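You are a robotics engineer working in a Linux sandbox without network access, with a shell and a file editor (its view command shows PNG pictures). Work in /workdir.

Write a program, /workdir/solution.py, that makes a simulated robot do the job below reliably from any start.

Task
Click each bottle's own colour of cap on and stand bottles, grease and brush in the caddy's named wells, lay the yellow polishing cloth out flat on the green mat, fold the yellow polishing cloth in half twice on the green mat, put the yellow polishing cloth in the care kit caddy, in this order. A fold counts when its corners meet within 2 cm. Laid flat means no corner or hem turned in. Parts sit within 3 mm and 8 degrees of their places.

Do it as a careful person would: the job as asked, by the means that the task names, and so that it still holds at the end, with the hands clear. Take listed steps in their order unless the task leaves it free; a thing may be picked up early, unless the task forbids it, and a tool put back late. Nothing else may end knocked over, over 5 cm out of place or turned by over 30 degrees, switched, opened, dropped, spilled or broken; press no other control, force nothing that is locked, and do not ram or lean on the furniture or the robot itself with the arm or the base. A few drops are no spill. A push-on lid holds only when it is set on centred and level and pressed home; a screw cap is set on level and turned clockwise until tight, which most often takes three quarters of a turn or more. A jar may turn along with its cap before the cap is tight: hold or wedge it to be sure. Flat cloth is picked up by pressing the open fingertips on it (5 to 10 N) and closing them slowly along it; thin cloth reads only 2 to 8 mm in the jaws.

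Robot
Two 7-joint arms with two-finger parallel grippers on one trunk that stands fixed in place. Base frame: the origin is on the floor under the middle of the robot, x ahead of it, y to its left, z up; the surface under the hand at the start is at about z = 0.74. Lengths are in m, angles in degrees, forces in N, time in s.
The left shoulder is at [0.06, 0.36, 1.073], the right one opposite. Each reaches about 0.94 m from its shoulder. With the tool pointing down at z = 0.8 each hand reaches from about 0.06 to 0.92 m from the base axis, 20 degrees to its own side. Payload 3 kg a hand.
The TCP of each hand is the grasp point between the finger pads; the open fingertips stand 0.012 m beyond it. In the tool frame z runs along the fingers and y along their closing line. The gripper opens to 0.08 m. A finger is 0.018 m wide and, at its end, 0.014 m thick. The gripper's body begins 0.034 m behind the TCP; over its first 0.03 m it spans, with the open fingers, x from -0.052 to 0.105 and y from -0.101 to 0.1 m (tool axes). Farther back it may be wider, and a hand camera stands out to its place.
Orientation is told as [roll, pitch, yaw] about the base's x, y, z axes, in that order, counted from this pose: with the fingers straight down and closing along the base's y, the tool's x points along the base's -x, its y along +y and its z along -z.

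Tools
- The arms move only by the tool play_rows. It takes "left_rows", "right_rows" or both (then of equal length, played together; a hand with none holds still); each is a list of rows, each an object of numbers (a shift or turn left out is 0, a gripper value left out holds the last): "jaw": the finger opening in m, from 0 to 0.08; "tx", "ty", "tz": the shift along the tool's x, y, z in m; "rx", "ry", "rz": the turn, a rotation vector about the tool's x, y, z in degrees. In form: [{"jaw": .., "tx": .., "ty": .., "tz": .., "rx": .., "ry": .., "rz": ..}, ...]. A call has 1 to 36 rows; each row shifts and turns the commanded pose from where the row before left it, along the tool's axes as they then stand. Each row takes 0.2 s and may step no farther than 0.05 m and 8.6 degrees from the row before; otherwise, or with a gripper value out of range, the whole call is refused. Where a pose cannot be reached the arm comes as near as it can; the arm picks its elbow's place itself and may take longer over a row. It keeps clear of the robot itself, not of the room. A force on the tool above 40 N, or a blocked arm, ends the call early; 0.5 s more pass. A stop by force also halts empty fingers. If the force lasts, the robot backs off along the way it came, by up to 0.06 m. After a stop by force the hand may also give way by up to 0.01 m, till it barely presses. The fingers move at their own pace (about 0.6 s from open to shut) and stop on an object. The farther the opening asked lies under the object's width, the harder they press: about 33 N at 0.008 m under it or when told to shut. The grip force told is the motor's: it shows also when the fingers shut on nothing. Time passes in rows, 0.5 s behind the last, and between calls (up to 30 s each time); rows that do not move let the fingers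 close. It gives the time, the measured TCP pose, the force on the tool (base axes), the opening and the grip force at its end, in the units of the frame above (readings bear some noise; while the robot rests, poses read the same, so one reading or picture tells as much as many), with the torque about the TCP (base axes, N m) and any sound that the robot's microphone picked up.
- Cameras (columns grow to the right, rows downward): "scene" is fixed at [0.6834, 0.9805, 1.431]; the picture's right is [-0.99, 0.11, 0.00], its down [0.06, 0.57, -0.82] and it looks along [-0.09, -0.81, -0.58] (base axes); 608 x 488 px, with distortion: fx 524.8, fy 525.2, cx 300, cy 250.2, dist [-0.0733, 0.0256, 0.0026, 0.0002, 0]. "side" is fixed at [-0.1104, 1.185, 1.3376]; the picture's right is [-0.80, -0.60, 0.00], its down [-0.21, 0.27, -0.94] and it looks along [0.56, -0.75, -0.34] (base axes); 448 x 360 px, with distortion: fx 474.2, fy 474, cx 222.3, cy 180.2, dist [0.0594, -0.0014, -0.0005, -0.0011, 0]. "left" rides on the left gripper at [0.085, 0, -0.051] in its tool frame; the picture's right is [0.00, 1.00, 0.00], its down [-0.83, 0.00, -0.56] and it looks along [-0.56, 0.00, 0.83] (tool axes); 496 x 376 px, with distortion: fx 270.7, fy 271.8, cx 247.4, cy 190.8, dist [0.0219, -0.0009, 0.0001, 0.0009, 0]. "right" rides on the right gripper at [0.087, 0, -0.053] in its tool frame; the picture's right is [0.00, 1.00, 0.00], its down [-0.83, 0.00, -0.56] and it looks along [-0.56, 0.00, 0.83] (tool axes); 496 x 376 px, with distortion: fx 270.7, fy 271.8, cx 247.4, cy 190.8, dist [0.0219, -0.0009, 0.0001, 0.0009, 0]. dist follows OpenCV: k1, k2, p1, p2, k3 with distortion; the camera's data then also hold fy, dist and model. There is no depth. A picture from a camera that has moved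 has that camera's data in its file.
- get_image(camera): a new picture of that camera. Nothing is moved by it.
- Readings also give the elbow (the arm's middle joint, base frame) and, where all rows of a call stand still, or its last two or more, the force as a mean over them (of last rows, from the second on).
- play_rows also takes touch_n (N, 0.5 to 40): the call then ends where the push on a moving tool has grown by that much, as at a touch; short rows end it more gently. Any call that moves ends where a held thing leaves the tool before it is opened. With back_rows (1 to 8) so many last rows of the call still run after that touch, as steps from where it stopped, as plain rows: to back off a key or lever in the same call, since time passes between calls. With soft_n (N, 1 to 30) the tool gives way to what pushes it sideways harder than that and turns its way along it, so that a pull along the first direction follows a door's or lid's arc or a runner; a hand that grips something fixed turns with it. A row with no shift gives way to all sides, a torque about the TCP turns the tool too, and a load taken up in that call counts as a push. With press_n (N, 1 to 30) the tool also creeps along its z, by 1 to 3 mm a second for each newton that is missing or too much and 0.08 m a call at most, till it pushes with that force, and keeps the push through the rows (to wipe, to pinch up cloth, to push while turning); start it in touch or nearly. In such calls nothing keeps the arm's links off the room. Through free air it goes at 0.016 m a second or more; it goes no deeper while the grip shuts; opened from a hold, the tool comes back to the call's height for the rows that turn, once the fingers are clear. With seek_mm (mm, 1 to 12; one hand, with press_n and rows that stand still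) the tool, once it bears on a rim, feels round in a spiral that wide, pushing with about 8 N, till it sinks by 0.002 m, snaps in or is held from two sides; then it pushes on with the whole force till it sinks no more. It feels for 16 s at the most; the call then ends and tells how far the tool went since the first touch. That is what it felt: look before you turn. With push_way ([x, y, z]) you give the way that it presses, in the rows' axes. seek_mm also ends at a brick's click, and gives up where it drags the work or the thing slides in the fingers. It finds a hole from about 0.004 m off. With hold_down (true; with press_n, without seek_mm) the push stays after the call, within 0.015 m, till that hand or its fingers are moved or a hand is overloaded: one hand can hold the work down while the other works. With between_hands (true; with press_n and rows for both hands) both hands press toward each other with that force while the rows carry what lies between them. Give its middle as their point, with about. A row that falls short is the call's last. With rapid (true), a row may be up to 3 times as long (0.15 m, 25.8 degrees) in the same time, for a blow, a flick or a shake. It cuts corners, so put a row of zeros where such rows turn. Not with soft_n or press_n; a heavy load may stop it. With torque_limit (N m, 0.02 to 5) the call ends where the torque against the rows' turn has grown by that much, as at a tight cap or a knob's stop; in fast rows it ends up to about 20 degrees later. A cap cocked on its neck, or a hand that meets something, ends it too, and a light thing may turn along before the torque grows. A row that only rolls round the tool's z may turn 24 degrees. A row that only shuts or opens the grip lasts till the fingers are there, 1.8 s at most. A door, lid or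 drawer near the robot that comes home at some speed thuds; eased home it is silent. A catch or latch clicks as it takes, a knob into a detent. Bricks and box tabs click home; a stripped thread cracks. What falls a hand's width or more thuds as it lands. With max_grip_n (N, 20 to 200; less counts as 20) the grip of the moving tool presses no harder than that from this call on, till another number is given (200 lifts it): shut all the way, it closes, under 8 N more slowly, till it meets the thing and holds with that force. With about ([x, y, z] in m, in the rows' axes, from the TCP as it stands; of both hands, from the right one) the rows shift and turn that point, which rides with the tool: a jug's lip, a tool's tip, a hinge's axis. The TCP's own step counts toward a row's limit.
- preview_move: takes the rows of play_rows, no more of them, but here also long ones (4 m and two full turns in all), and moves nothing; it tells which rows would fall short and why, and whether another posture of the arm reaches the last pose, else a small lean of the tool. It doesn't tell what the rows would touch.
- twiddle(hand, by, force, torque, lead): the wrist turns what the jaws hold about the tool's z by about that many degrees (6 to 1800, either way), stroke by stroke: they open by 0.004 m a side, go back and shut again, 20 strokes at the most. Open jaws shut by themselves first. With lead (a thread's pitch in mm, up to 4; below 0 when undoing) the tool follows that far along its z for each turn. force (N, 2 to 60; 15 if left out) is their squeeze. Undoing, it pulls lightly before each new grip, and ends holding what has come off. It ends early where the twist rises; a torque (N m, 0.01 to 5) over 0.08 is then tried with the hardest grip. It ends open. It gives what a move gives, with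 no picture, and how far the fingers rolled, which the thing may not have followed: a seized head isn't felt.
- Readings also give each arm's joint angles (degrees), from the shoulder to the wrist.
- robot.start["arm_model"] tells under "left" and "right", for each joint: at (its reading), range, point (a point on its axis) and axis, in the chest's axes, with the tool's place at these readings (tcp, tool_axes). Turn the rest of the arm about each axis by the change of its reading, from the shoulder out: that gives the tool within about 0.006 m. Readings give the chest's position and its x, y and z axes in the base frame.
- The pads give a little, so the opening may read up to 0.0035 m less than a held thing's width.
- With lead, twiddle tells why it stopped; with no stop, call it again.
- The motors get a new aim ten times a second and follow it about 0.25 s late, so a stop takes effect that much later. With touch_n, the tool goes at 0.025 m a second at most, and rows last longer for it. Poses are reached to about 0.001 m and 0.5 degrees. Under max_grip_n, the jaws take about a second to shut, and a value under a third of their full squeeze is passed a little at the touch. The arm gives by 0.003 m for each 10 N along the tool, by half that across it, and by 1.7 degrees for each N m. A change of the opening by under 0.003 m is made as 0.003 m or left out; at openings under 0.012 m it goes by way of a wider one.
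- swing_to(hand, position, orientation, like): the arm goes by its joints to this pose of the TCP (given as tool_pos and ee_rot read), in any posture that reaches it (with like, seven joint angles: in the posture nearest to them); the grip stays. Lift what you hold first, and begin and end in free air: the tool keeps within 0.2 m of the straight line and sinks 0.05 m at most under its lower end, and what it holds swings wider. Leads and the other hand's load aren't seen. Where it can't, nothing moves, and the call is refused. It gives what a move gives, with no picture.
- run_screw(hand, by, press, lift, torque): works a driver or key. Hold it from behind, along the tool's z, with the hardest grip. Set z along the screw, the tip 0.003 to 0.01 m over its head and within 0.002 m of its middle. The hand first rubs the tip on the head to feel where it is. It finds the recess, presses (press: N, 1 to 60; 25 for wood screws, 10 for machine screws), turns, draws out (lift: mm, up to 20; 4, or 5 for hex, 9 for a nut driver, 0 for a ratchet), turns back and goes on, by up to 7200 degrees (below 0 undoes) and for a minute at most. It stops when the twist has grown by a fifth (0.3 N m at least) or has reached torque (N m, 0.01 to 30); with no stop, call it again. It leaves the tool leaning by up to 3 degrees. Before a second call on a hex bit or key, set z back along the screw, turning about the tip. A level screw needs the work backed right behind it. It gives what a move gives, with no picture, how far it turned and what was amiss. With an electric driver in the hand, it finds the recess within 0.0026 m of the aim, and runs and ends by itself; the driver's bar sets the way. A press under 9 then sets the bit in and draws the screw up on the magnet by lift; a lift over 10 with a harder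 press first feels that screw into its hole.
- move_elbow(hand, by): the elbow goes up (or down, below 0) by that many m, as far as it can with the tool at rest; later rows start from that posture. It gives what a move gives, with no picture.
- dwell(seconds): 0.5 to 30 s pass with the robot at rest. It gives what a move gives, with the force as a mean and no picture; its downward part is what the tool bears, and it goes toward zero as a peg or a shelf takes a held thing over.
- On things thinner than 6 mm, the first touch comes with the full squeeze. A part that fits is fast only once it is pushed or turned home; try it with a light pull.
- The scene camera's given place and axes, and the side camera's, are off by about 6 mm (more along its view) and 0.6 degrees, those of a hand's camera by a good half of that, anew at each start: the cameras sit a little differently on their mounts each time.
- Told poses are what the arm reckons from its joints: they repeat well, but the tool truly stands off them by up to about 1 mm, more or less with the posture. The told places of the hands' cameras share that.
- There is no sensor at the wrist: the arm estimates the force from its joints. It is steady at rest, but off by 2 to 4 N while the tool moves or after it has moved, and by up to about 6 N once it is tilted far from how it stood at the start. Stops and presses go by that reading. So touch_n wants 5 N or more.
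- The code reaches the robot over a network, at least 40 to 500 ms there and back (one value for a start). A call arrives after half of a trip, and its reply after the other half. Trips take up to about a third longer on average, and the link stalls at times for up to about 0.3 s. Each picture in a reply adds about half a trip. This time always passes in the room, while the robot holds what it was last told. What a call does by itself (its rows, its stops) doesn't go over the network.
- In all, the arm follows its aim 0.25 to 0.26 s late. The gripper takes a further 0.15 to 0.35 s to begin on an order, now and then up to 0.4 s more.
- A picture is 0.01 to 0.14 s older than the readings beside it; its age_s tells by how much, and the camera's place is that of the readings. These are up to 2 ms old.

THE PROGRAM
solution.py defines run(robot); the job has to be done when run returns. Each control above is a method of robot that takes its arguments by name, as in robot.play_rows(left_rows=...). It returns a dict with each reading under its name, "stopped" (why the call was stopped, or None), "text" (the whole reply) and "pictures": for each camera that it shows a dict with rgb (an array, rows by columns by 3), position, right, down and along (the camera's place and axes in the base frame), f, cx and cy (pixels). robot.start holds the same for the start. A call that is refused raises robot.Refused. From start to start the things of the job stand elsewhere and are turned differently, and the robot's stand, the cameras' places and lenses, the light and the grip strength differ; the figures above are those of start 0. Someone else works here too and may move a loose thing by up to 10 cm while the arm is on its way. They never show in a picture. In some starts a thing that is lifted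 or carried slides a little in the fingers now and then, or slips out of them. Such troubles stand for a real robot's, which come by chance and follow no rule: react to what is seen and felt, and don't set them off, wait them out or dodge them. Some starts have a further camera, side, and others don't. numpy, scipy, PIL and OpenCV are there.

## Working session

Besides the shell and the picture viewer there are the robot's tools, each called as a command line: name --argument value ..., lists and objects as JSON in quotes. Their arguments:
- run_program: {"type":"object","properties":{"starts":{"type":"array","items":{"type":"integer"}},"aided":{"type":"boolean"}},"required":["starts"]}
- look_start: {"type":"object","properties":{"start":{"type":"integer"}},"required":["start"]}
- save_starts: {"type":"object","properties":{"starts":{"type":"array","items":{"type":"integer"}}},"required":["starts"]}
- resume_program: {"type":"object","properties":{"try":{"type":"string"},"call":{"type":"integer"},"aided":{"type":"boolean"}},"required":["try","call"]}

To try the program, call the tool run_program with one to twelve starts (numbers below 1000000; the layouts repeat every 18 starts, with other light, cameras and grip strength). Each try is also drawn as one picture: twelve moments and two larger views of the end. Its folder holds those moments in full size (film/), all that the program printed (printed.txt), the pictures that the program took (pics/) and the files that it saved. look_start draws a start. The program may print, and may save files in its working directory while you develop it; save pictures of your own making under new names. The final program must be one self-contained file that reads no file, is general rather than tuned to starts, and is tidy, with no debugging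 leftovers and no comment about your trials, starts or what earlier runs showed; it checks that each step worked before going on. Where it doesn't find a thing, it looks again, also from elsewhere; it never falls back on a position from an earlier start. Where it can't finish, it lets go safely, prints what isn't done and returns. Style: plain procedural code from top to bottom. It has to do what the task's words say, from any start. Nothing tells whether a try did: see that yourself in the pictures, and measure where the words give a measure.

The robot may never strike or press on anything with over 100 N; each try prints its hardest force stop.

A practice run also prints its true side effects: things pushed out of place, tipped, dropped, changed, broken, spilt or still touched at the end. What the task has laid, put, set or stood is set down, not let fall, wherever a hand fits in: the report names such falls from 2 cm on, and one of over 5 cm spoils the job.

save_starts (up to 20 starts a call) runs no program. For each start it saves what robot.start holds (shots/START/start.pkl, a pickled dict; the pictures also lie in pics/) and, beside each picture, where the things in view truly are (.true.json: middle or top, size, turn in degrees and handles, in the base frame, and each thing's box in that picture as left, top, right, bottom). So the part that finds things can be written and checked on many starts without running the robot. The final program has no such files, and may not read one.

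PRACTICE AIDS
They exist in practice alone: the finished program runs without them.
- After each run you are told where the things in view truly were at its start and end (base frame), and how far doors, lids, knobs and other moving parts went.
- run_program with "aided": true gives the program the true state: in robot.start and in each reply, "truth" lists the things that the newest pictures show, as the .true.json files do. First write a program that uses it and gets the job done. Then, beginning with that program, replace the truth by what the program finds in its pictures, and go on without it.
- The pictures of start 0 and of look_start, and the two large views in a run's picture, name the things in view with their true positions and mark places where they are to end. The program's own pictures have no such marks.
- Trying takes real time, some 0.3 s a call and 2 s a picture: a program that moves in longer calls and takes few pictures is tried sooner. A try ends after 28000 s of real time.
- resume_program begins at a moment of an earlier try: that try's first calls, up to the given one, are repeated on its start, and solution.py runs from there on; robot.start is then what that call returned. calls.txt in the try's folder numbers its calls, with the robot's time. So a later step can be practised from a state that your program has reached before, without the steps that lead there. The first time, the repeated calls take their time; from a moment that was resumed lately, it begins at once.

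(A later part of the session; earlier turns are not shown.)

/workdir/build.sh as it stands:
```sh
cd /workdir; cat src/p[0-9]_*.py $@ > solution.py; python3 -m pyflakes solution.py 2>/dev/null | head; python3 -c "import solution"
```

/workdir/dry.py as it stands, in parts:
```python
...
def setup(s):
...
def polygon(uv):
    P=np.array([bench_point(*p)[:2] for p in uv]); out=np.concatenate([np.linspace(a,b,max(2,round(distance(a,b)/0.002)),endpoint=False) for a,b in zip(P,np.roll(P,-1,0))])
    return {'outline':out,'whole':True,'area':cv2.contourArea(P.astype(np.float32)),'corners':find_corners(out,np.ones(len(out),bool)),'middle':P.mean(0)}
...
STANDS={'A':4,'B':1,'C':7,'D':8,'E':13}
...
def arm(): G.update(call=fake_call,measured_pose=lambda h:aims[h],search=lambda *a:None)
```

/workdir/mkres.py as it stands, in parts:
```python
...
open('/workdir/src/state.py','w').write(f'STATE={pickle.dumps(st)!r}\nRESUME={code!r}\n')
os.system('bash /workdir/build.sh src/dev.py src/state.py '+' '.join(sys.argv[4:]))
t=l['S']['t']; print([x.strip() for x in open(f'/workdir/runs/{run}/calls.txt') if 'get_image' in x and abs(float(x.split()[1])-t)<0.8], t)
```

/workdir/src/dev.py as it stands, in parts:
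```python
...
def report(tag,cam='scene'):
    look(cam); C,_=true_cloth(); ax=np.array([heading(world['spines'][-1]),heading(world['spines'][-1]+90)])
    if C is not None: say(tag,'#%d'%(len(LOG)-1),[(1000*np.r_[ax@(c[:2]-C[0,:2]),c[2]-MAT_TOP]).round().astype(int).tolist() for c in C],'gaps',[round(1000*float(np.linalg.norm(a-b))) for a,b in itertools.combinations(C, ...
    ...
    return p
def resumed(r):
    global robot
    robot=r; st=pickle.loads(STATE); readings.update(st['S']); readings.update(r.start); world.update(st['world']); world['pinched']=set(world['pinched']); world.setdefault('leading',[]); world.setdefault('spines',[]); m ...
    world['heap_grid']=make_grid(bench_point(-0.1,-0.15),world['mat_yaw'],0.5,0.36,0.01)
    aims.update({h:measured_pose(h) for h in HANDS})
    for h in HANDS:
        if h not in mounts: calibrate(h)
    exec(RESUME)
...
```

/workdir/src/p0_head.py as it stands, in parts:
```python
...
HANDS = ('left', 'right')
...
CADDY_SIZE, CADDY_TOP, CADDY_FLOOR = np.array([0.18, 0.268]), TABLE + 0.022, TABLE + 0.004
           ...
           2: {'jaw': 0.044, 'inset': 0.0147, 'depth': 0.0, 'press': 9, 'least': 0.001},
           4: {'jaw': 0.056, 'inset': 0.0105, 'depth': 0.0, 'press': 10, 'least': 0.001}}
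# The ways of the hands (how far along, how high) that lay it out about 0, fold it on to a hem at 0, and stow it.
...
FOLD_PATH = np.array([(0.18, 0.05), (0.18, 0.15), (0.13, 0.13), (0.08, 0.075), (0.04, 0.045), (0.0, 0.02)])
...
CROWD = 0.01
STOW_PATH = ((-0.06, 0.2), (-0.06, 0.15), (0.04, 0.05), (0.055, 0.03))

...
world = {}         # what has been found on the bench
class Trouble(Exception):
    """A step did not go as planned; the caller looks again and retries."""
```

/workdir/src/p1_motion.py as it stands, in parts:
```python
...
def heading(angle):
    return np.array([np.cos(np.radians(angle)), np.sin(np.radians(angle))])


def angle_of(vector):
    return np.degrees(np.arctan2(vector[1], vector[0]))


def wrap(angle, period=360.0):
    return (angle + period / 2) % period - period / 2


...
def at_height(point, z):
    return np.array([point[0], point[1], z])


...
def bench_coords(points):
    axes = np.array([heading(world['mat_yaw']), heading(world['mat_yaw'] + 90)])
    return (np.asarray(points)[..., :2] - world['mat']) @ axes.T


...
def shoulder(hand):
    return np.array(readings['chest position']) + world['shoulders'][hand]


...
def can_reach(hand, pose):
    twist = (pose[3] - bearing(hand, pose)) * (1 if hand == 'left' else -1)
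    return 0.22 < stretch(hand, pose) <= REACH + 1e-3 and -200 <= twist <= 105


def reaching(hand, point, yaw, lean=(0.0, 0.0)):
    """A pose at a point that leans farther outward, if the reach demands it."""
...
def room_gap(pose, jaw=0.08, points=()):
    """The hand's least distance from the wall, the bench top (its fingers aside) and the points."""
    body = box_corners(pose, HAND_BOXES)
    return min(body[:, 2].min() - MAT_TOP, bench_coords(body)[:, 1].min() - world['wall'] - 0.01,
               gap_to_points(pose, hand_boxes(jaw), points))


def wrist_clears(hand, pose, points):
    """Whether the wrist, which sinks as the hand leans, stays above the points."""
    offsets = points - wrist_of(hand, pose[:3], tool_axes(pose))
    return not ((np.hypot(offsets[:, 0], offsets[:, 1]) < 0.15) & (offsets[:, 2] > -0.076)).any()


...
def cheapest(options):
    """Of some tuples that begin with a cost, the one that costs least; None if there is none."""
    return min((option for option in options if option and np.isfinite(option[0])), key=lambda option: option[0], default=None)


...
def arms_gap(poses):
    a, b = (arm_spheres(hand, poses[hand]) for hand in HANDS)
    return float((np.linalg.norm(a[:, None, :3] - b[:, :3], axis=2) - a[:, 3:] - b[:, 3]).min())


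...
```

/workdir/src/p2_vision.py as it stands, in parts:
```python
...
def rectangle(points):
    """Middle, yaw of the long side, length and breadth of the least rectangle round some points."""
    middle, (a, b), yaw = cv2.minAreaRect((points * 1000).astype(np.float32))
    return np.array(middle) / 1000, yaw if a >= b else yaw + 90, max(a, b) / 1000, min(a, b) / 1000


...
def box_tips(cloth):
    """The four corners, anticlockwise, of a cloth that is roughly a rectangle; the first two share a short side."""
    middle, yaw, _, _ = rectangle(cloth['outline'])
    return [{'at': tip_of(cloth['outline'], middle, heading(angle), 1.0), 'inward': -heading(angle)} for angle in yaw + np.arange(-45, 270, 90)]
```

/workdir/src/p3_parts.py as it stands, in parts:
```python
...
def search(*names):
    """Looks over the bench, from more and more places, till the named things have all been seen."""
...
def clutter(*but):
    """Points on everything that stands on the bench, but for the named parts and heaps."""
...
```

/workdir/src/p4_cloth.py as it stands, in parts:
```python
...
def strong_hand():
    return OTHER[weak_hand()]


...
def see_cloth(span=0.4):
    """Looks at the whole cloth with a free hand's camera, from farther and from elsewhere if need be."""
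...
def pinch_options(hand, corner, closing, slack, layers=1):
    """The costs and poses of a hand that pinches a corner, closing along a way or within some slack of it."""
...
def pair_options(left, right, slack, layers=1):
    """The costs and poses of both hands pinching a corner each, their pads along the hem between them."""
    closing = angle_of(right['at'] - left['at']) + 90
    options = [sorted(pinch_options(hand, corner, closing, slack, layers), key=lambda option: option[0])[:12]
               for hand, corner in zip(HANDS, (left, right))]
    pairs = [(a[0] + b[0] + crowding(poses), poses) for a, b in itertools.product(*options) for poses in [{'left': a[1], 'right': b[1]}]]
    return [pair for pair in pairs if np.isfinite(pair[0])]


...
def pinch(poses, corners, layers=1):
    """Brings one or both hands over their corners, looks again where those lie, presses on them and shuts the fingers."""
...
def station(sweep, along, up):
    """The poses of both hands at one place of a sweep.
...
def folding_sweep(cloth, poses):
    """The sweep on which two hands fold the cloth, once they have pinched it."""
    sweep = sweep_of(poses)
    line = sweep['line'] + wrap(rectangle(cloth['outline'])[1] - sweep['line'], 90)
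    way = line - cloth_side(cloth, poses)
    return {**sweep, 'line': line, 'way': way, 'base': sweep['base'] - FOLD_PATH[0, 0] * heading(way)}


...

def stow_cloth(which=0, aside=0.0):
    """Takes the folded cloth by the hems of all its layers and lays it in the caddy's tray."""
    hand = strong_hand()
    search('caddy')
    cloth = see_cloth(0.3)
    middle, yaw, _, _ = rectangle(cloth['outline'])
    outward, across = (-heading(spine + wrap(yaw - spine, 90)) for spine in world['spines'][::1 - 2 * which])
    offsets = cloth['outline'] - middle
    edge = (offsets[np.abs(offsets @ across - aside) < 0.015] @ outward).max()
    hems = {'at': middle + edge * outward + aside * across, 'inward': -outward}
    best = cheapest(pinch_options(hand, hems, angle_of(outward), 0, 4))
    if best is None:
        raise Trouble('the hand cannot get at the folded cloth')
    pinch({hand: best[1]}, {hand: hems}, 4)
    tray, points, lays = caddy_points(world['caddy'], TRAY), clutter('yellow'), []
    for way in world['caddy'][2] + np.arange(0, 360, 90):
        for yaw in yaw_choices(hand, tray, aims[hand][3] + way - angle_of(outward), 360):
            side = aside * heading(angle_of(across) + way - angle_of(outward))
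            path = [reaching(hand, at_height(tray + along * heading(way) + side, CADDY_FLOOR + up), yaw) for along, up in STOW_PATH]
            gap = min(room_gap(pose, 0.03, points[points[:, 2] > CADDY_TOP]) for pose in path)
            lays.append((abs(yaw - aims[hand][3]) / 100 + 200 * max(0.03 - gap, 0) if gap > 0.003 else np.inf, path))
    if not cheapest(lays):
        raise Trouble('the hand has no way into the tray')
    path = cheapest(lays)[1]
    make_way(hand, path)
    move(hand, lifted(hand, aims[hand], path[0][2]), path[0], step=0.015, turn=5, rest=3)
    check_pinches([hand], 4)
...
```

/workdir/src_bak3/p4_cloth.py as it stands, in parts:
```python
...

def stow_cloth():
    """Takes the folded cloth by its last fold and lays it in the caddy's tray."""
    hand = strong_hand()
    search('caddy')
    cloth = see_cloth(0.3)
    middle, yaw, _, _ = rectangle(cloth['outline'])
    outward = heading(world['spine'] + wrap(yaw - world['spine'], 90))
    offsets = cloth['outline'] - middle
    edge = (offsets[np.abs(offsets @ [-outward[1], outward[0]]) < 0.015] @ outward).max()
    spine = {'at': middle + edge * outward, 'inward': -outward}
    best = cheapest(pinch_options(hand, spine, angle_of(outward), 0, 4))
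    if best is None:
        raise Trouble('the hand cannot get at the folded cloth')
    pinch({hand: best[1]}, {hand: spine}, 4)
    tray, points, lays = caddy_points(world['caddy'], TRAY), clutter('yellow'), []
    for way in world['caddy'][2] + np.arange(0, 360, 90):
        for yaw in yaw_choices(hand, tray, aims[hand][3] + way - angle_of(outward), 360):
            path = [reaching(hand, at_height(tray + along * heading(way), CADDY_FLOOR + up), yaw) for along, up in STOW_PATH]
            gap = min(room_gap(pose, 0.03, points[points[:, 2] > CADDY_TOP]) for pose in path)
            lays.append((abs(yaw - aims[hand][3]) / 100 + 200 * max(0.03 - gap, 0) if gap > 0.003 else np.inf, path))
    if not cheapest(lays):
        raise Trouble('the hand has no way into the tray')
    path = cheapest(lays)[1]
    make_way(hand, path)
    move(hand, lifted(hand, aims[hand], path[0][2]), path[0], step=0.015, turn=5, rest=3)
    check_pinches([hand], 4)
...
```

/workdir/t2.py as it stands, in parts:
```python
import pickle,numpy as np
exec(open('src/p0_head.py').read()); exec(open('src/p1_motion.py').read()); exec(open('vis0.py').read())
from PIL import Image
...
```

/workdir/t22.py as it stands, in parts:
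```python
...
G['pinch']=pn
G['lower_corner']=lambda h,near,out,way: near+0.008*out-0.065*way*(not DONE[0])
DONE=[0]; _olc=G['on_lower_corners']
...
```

View /workdir/v/a.png

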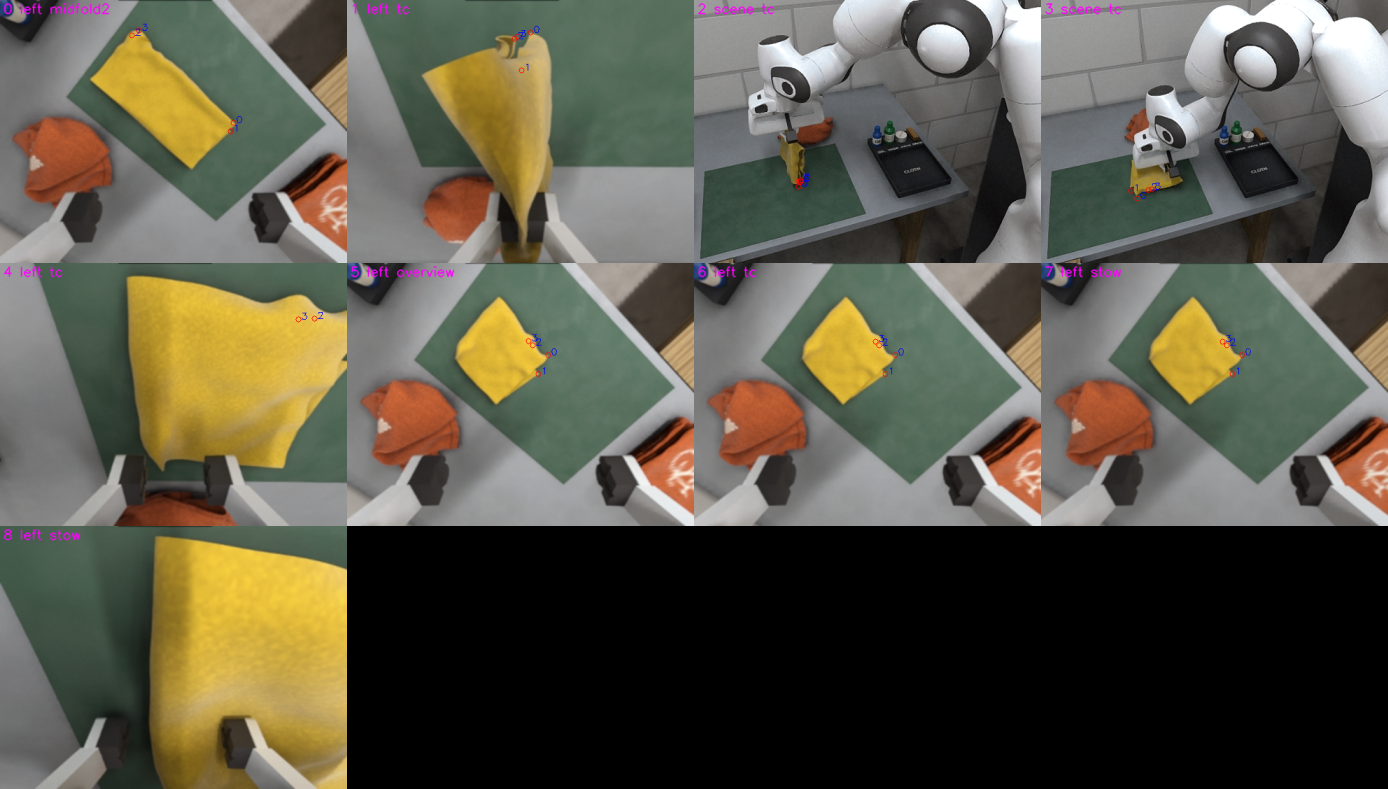

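```bash
cd /workdir; python3 - <<'E'
s=open('src/p4_cloth.py').read()
a=s.index("def stow_cloth"); b=s.index("    tray, points, lays =")
s=s[:a]+'''def stow_cloth():
    """Takes the folded cloth by its last fold and lays it in the caddy's tray."""
    hand = strong_hand()
    search('caddy')
    cloth = see_cloth(0.3)
    middle, yaw, _, _ = rectangle(cloth['outline'])
    across, outward = (heading(spine + wrap(yaw - spine, 90)) for spine in world['spines'])
    offsets = cloth['outline'] - middle
    spine = {'at': middle + (offsets[np.abs(offsets @ across) < 0.015] @ outward).max() * outward, 'inward': -outward}
    best = cheapest(pinch_options(hand, spine, angle_of(outward), 0, 4))
    if best is None:
        raise Trouble('the hand cannot get at the folded cloth')
    pinch({hand: best[1]}, {hand: spine}, 4)
'''+s[b:]
s=s.replace("""            side = aside * heading(angle_of(across) + way - angle_of(outward))
            path = [reaching(hand, at_height(tray + along * heading(way) + side, CADDY_FLOOR + up), yaw) for along, up in STOW_PATH]""","""            path = [reaching(hand, at_height(tray + along * heading(way), CADDY_FLOOR + up), yaw) for along, up in STOW_PATH]""")
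open('src/p4_cloth.py','w').write(s)
s=open('src/p0_head.py').read()
s=s.replace("4: {'jaw': 0.056, 'inset': 0.0105, 'depth': 0.0, 'press': 10, 'least': 0.001}","4: {'jaw': 0.06, 'inset': 0.028, 'depth': 0.0, 'press': 10, 'least': 0.002}")
s=s.replace("STOW_PATH = ((-0.06, 0.2), (-0.06, 0.15), (0.04, 0.05), (0.055, 0.03))","STOW_PATH = ((-0.08, 0.2), (-0.08, 0.15), (0.02, 0.05), (0.035, 0.03))")
open('src/p0_head.py','w').write(s)
E
cat > t34.py <<'E'
from dry import *
import sys
for n in 'ABCDE':
    setup(STANDS[n]); arm(); print(n,[bench_coords(shoulder(h)).round(3) for h in HANDS],'caddy',bench_coords(world['caddy']).round(3),'wall',round(world['wall'],3))
setup(STANDS['C']); arm(); pts=clutter('yellow','orange')
for cu,cv,rot in ((-0.074,0.018,0),(-0.074,-0.018,0)):
  cl=polygon([np.array([cu,cv])+0.135*2**.5*heading(a+rot) for a in (45,135,225,315)]); tips=box_tips(cl)
  for k in range(4):
    for l,r in ((tips[k],tips[(k+1)%4]),(tips[(k+1)%4],tips[k])):
        cl_=angle_of(r['at']-l['at'])+90; O=[pinch_options(h,c,cl_,0,1) for h,c in zip(HANDS,(l,r))]; P=pair_options(l,r,0,1)
        if not O[0] or not O[1]: continue
        print(bench_coords(l['at']).round(2),bench_coords(r['at']).round(2),[len(o) for o in O],len(P))
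        for c,p in sorted(P,key=lambda x:x[0])[:2]:
            st=[station(folding_sweep(cl,p),*pl) for pl in FOLD_PATH[[1,-1]]]
            print('   ',[[(int(can_reach(h,s[h])),round(room_gap(s[h],0.03,pts),3),int(wrist_clears(h,s[h],pts)),round(np.linalg.norm(s[h][4:]))) for s in st] for h in HANDS],[round(arms_gap(s),3) for s in st])
E
python3 t34.py | sed 's/np.float64//g'
```

```text
A [array([-0.473,  0.545]), array([-0.982,  0.036])] caddy [-0.418  0.008] wall -0.503
B [array([-0.473,  0.445]), array([-0.982, -0.064])] caddy [-0.418  0.008] wall -0.517
C [array([-0.522,  0.445]), array([-1.032, -0.064])] caddy [-0.418  0.008] wall -0.519
D [array([-0.473,  0.494]), array([-0.982, -0.015])] caddy [-0.419  0.007] wall -0.515
E [array([-0.71 ,  0.542]), array([-0.71 , -0.178])] caddy [-0.418  0.007] wall -0.511
[ 0.06 -0.12] [-0.21 -0.12] [7, 2] 13
    [[(1, (0.163), 1, 12), (1, (0.033), 1, 12)], [(1, 0.065, 1, 18), (1, 0.013, 0, 22)]] [0.04, 0.038]
    [[(1, (0.163), 1, 12), (1, (0.033), 1, 12)], [(1, 0.108, 1, 18), (1, (0.031), 0, 22)]] [0.036, 0.025]
[0.06 0.12] [-0.21  0.12] [20, 1] 12
    [[(1, (0.184), 1, 0), (1, (0.054), 1, 0)], [(1, 0.148, 1, 30), (1, (0.023), 0, 30)]] [0.059, 0.065]
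    [[(1, (0.178), 1, 6), (1, (0.049), 1, 5)], [(1, 0.148, 1, 30), (1, (0.023), 0, 30)]] [0.067, 0.069]
```

```bash
cd /workdir; sed -i 's/-0.065\*way\*(not DONE\[0\])//' t22.py; sed -i 's/(offsets\[:, 2\] > -0.076)/(offsets[:, 2] > -0.066)/' src/p1_motion.py; cat > t34.py <<'E'
from dry import *
import sys
setup(STANDS['A']); arm(); pts=clutter('yellow','orange')
cl=polygon([(-0.146+a,0.019+b) for a,b in ((-0.0675,-0.135),(0.0675,-0.135),(0.0675,0.135),(-0.0675,0.135))]); tips=box_tips(cl)
for k in (0,2):
    for l,r in ((tips[k],tips[(k+1)%4]),(tips[(k+1)%4],tips[k])):
        cl_=angle_of(r['at']-l['at'])+90; O=[pinch_options(h,c,cl_,0,2) for h,c in zip(HANDS,(l,r))]; P=pair_options(l,r,0,2)
        if not O[0] or not O[1]: continue
        print(bench_coords(l['at']).round(2),bench_coords(r['at']).round(2),[len(o) for o in O],len(P),'best gap',max((round(arms_gap({'left':a[1],'right':b[1]}),3),(a[1][4:]@heading(world['mat_yaw'])).round(),(b[1][4:]@heading(world['mat_yaw'])).round()) for a in O[0] for b in O[1]))
        for c,p in sorted(P,key=lambda x:x[0])[:3]:
            st=[station(folding_sweep(cl,p),*pl) for pl in FOLD_PATH[[1,-1]]]
            print('   ',[[(int(can_reach(h,s[h])),round(room_gap(s[h],0.03,pts),3),int(wrist_clears(h,s[h],pts)),round(np.linalg.norm(s[h][4:]))) for s in st] for h in HANDS],[round(arms_gap(s),3) for s in st])
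E
python3 t34.py | sed 's/np.float64//g'; python3 t22.py ABCDE 2>&1 | cut -c1-170 | awk '/^==/{print; p=0} /fold1/{p=1} p'
```

```text
[-0.08  0.15] [-0.21  0.15] [20, 9] 1 best gap (0.053, (-24.0), (24.0))
    [[(1, (0.163), 1, 12), (1, (0.033), 1, 12)], [(1, 0.121, 1, 24), (1, (0.01), 1, 24)]] [0.018, 0.035]
[-0.08 -0.12] [-0.21 -0.12] [15, 6] 1 best gap (0.021, (-12.0), (18.0))
    [[(1, (0.163), 1, 12), (1, (0.033), 1, 12)], [(1, 0.064, 1, 18), (1, 0.016, 1, 18)]] [0.024, 0.009]
== A right
  fold1 True
     pinch ['l(0.051,0.150,0.796 y-0 l0)', 'r(-0.199,0.150,0.797 y-0 l12)']
     fold base [-0.074 -0.03 ] way -270 line -180 span 0.257 L[180.   0.] R[180.  12.] l(0.054,-0.032,0.900 y0 l0) r(-0.213,-0.032,0.900 y0 l12)
  turn
     plan base [-0.146  0.084] way -90 line -180 span 0.105 L[ 0. 24.] R[180.  18.] gap 0.038 lean [24, 18] 1.7s
     l(-0.146,0.019,0.814 y-0 l0)
  fold2
     pinch ['l(-0.092,0.149,0.797 y-180 l12)', 'r(-0.200,0.149,0.798 y-0 l24)']
     fold base [-0.154 -0.031] way -270 line -180 span 0.108 L[ 0. 12.] R[180.  24.] l(-0.090,-0.028,0.900 y-180 l12) r(-0.229,-0.028,0.900 y-0 l24)
  stow
     pinch ['l(-0.154,0.076,0.796 y0 l0)']
     l(-0.418,0.087,0.900 y0 l0)
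  time 10.2
== B right
  fold1 True
     ['make_way', 'park'] ['right'] arms 0.012 room 0.077 over 0.000 r(-0.713,-0.333,1.100 y-45 l0)
     pinch ['l(0.051,-0.114,0.796 y0 l0)', 'r(-0.199,-0.114,0.797 y-0 l12)']
     fold base [-0.074  0.066] way -90 line -180 span 0.257 L[180.   0.] R[180.  12.] l(0.054,0.068,0.900 y0 l0) r(-0.213,0.068,0.900 y0 l12)
  turn
     plan base [-0.086 -0.054] way -250 line -160 span 0.105 L[ 0. 18.] R[180.  18.] gap 0.033 lean [18, 24] 1.8s
     l(-0.108,0.007,0.814 y-160 l0)
  fold2
     pinch ['l(-0.102,0.148,0.797 y-160 l12)', 'r(-0.204,0.111,0.798 y20 l18)']
     fold base [-0.099 -0.042] way -250 line -160 span 0.108 L[-2.84217094e-14  1.20000000e+01] R[180.  18.] l(-0.039,-0.017,0.900 y-160 l12) r(-0.165,-0.063,0.900 y20 l1
  stow
     pinch ['l(-0.136,0.058,0.796 y20 l0)']
     l(-0.418,0.087,0.900 y-0 l0)
  time 10.9
== C right
  fold1 True
     pinch ['l(0.051,-0.114,0.797 y0 l12)', 'r(-0.200,-0.114,0.798 y0 l18)']
     fold base [-0.075  0.066] way -90 line -180 span 0.257 L[180. -12.] R[180.  18.] l(0.044,0.068,0.900 y0 l12) r(-0.220,0.068,0.900 y0 l20)
  turn
     plan base [-0.152  0.048] way -90 line -180 span 0.105 L[ 0. 18.] R[180.  18.] gap 0.011 lean [18, 18] 1.6s
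     l(-0.152,-0.017,0.814 y0 l0)
  fold2
  TROUBLE the hands cannot get at a side of the cloth
  time 9.1
== D right
  fold1 True
     pinch ['l(0.051,0.150,0.796 y-0 l0)', 'r(-0.200,0.150,0.798 y-0 l18)']
     fold base [-0.074 -0.03 ] way -270 line -180 span 0.257 L[180.   0.] R[180.  18.] l(0.054,-0.032,0.900 y0 l0) r(-0.218,-0.032,0.900 y0 l18)
  turn
     plan base [-0.116 -0.054] way -260 line -170 span 0.105 L[ 0. 18.] R[180.  18.] gap 0.027 lean [18, 18] 1.7s
     l(-0.127,0.010,0.814 y-170 l0)
  fold2
     pinch ['l(-0.052,-0.109,0.797 y-170 l12)', 'r(-0.158,-0.128,0.798 y10 l24)']
     fold base [-0.128  0.06 ] way -80 line -170 span 0.108 L[1.28072539e-06 1.20000000e+01] R[180.00000128  24.        ] l(-0.064,0.068,0.900 y-170 l12) r(-0.201,0.044,0
  stow
     pinch ['l(-0.110,-0.045,0.796 y10 l0)']
     l(-0.454,0.051,0.900 y-90 l0)
  time 10.7
== E left
  fold1 True
     pinch ['l(-0.207,0.100,0.796 y-80 l0)', 'r(-0.164,-0.146,0.796 y-80 l0)']
     fold base [-0.008  0.008] way -170 line -80 span 0.257 L[1.98066374e-07 0.00000000e+00] R[1.98066374e-07 0.00000000e+00] l(-0.030,0.136,0.900 y-80 l2) r(0.016,-0.118
  turn
     plan base [-0.014  0.09 ] way -180 line -90 span 0.105 L[ 0. 18.] R[180.  12.] gap 0.037 lean [18, 12] 1.8s
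     r(-0.079,0.090,0.814 y90 l0)
  fold2
     pinch ['l(-0.209,0.144,0.797 y-90 l12)', 'r(-0.209,0.036,0.797 y90 l12)']
     fold base [-0.029  0.082] way -180 line -90 span 0.108 L[2.84217094e-14 1.20000000e+01] R[180.  12.] l(-0.032,0.146,0.900 y-90 l12) r(-0.032,0.018,0.900 y90 l12)
  stow
     pinch ['r(-0.136,0.082,0.796 y90 l0)']
     r(-0.418,0.086,0.900 y0 l0)
  time 10.6
```

```bash
cd /workdir; python3 - <<'E'
s=open('src/p4_cloth.py').read()
s=s.replace("key=lambda option: option[0])[:12]\n               for hand","key=lambda option: option[0])[:12 if slack else None]\n               for hand")
s=s.replace("    return [pair for pair in pairs if np.isfinite(pair[0])]","    return sorted((pair for pair in pairs if np.isfinite(pair[0])), key=lambda pair: pair[0])[:30]")
open('src/p4_cloth.py','w').write(s)
s=open('src/dev.py').read()
s=s.replace("def resumed(r):","""_stow=stow_cloth
def stow_cloth(*a):
    _stow(*a); report('stowed')
def resumed(r):""")
open('src/dev.py','w').write(s)
E
python3 t22.py ABCDE 2>&1 | cut -c1-170 | awk '/^==/{print; p=0} /fold2/{p=1} p' | grep -v stow; bash build.sh src/dev.py
```

```text
== A right
  fold2
     pinch ['l(-0.092,0.149,0.798 y-180 l18)', 'r(-0.200,0.149,0.798 y-0 l24)']
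     fold base [-0.154 -0.031] way -270 line -180 span 0.108 L[5.68434189e-14 1.80000000e+01] R[180.  24.] l(-0.085,-0.028,0.900 y-180 l18) r(-0.229,-0.028,0.900 y0 l24)
     pinch ['l(-0.154,0.076,0.796 y-0 l0)']
     l(-0.418,0.087,0.900 y0 l0)
  time 10.2
== B right
  fold2
     pinch ['l(-0.102,0.148,0.798 y-160 l18)', 'r(-0.204,0.111,0.798 y20 l18)']
     fold base [-0.099 -0.042] way -250 line -160 span 0.108 L[ 0. 18.] R[180.  18.] l(-0.035,-0.016,0.900 y-160 l18) r(-0.165,-0.063,0.900 y20 l18)
     pinch ['l(-0.135,0.058,0.796 y20 l0)']
     l(-0.418,0.087,0.900 y-0 l0)
  time 10.2
== C right
  fold2
     pinch ['l(-0.098,-0.147,0.798 y-180 l24)', 'r(-0.206,-0.147,0.798 y-0 l18)']
     fold base [-0.144  0.033] way -90 line -180 span 0.108 L[5.68434189e-14 2.40000000e+01] R[180.  18.] l(-0.069,0.030,0.900 y-180 l24) r(-0.214,0.029,0.900 y0 l19)
     pinch ['l(-0.144,-0.074,0.796 y0 l0)']
     l(-0.453,0.052,0.900 y-90 l0)
  time 9.7
== D right
  fold2
     pinch ['l(-0.051,-0.109,0.798 y-170 l18)', 'r(-0.158,-0.128,0.798 y10 l18)']
     fold base [-0.128  0.06 ] way -80 line -170 span 0.108 L[1.28064535e-06 1.80000000e+01] R[180.00000128  18.        ] l(-0.059,0.069,0.900 y-170 l18) r(-0.196,0.045,0
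     pinch ['l(-0.109,-0.045,0.796 y10 l0)']
     l(-0.454,0.051,0.900 y-90 l0)
  time 10.4
== E left
  fold2
     pinch ['l(-0.209,0.144,0.797 y-90 l12)', 'r(-0.209,0.036,0.797 y90 l12)']
     fold base [-0.029  0.082] way -180 line -90 span 0.108 L[2.84217094e-14 1.20000000e+01] R[180.  12.] l(-0.032,0.146,0.900 y-90 l12) r(-0.032,0.018,0.900 y90 l12)
     pinch ['r(-0.136,0.082,0.796 y90 l0)']
     r(-0.418,0.086,0.900 y0 l0)
  time 10.2
```

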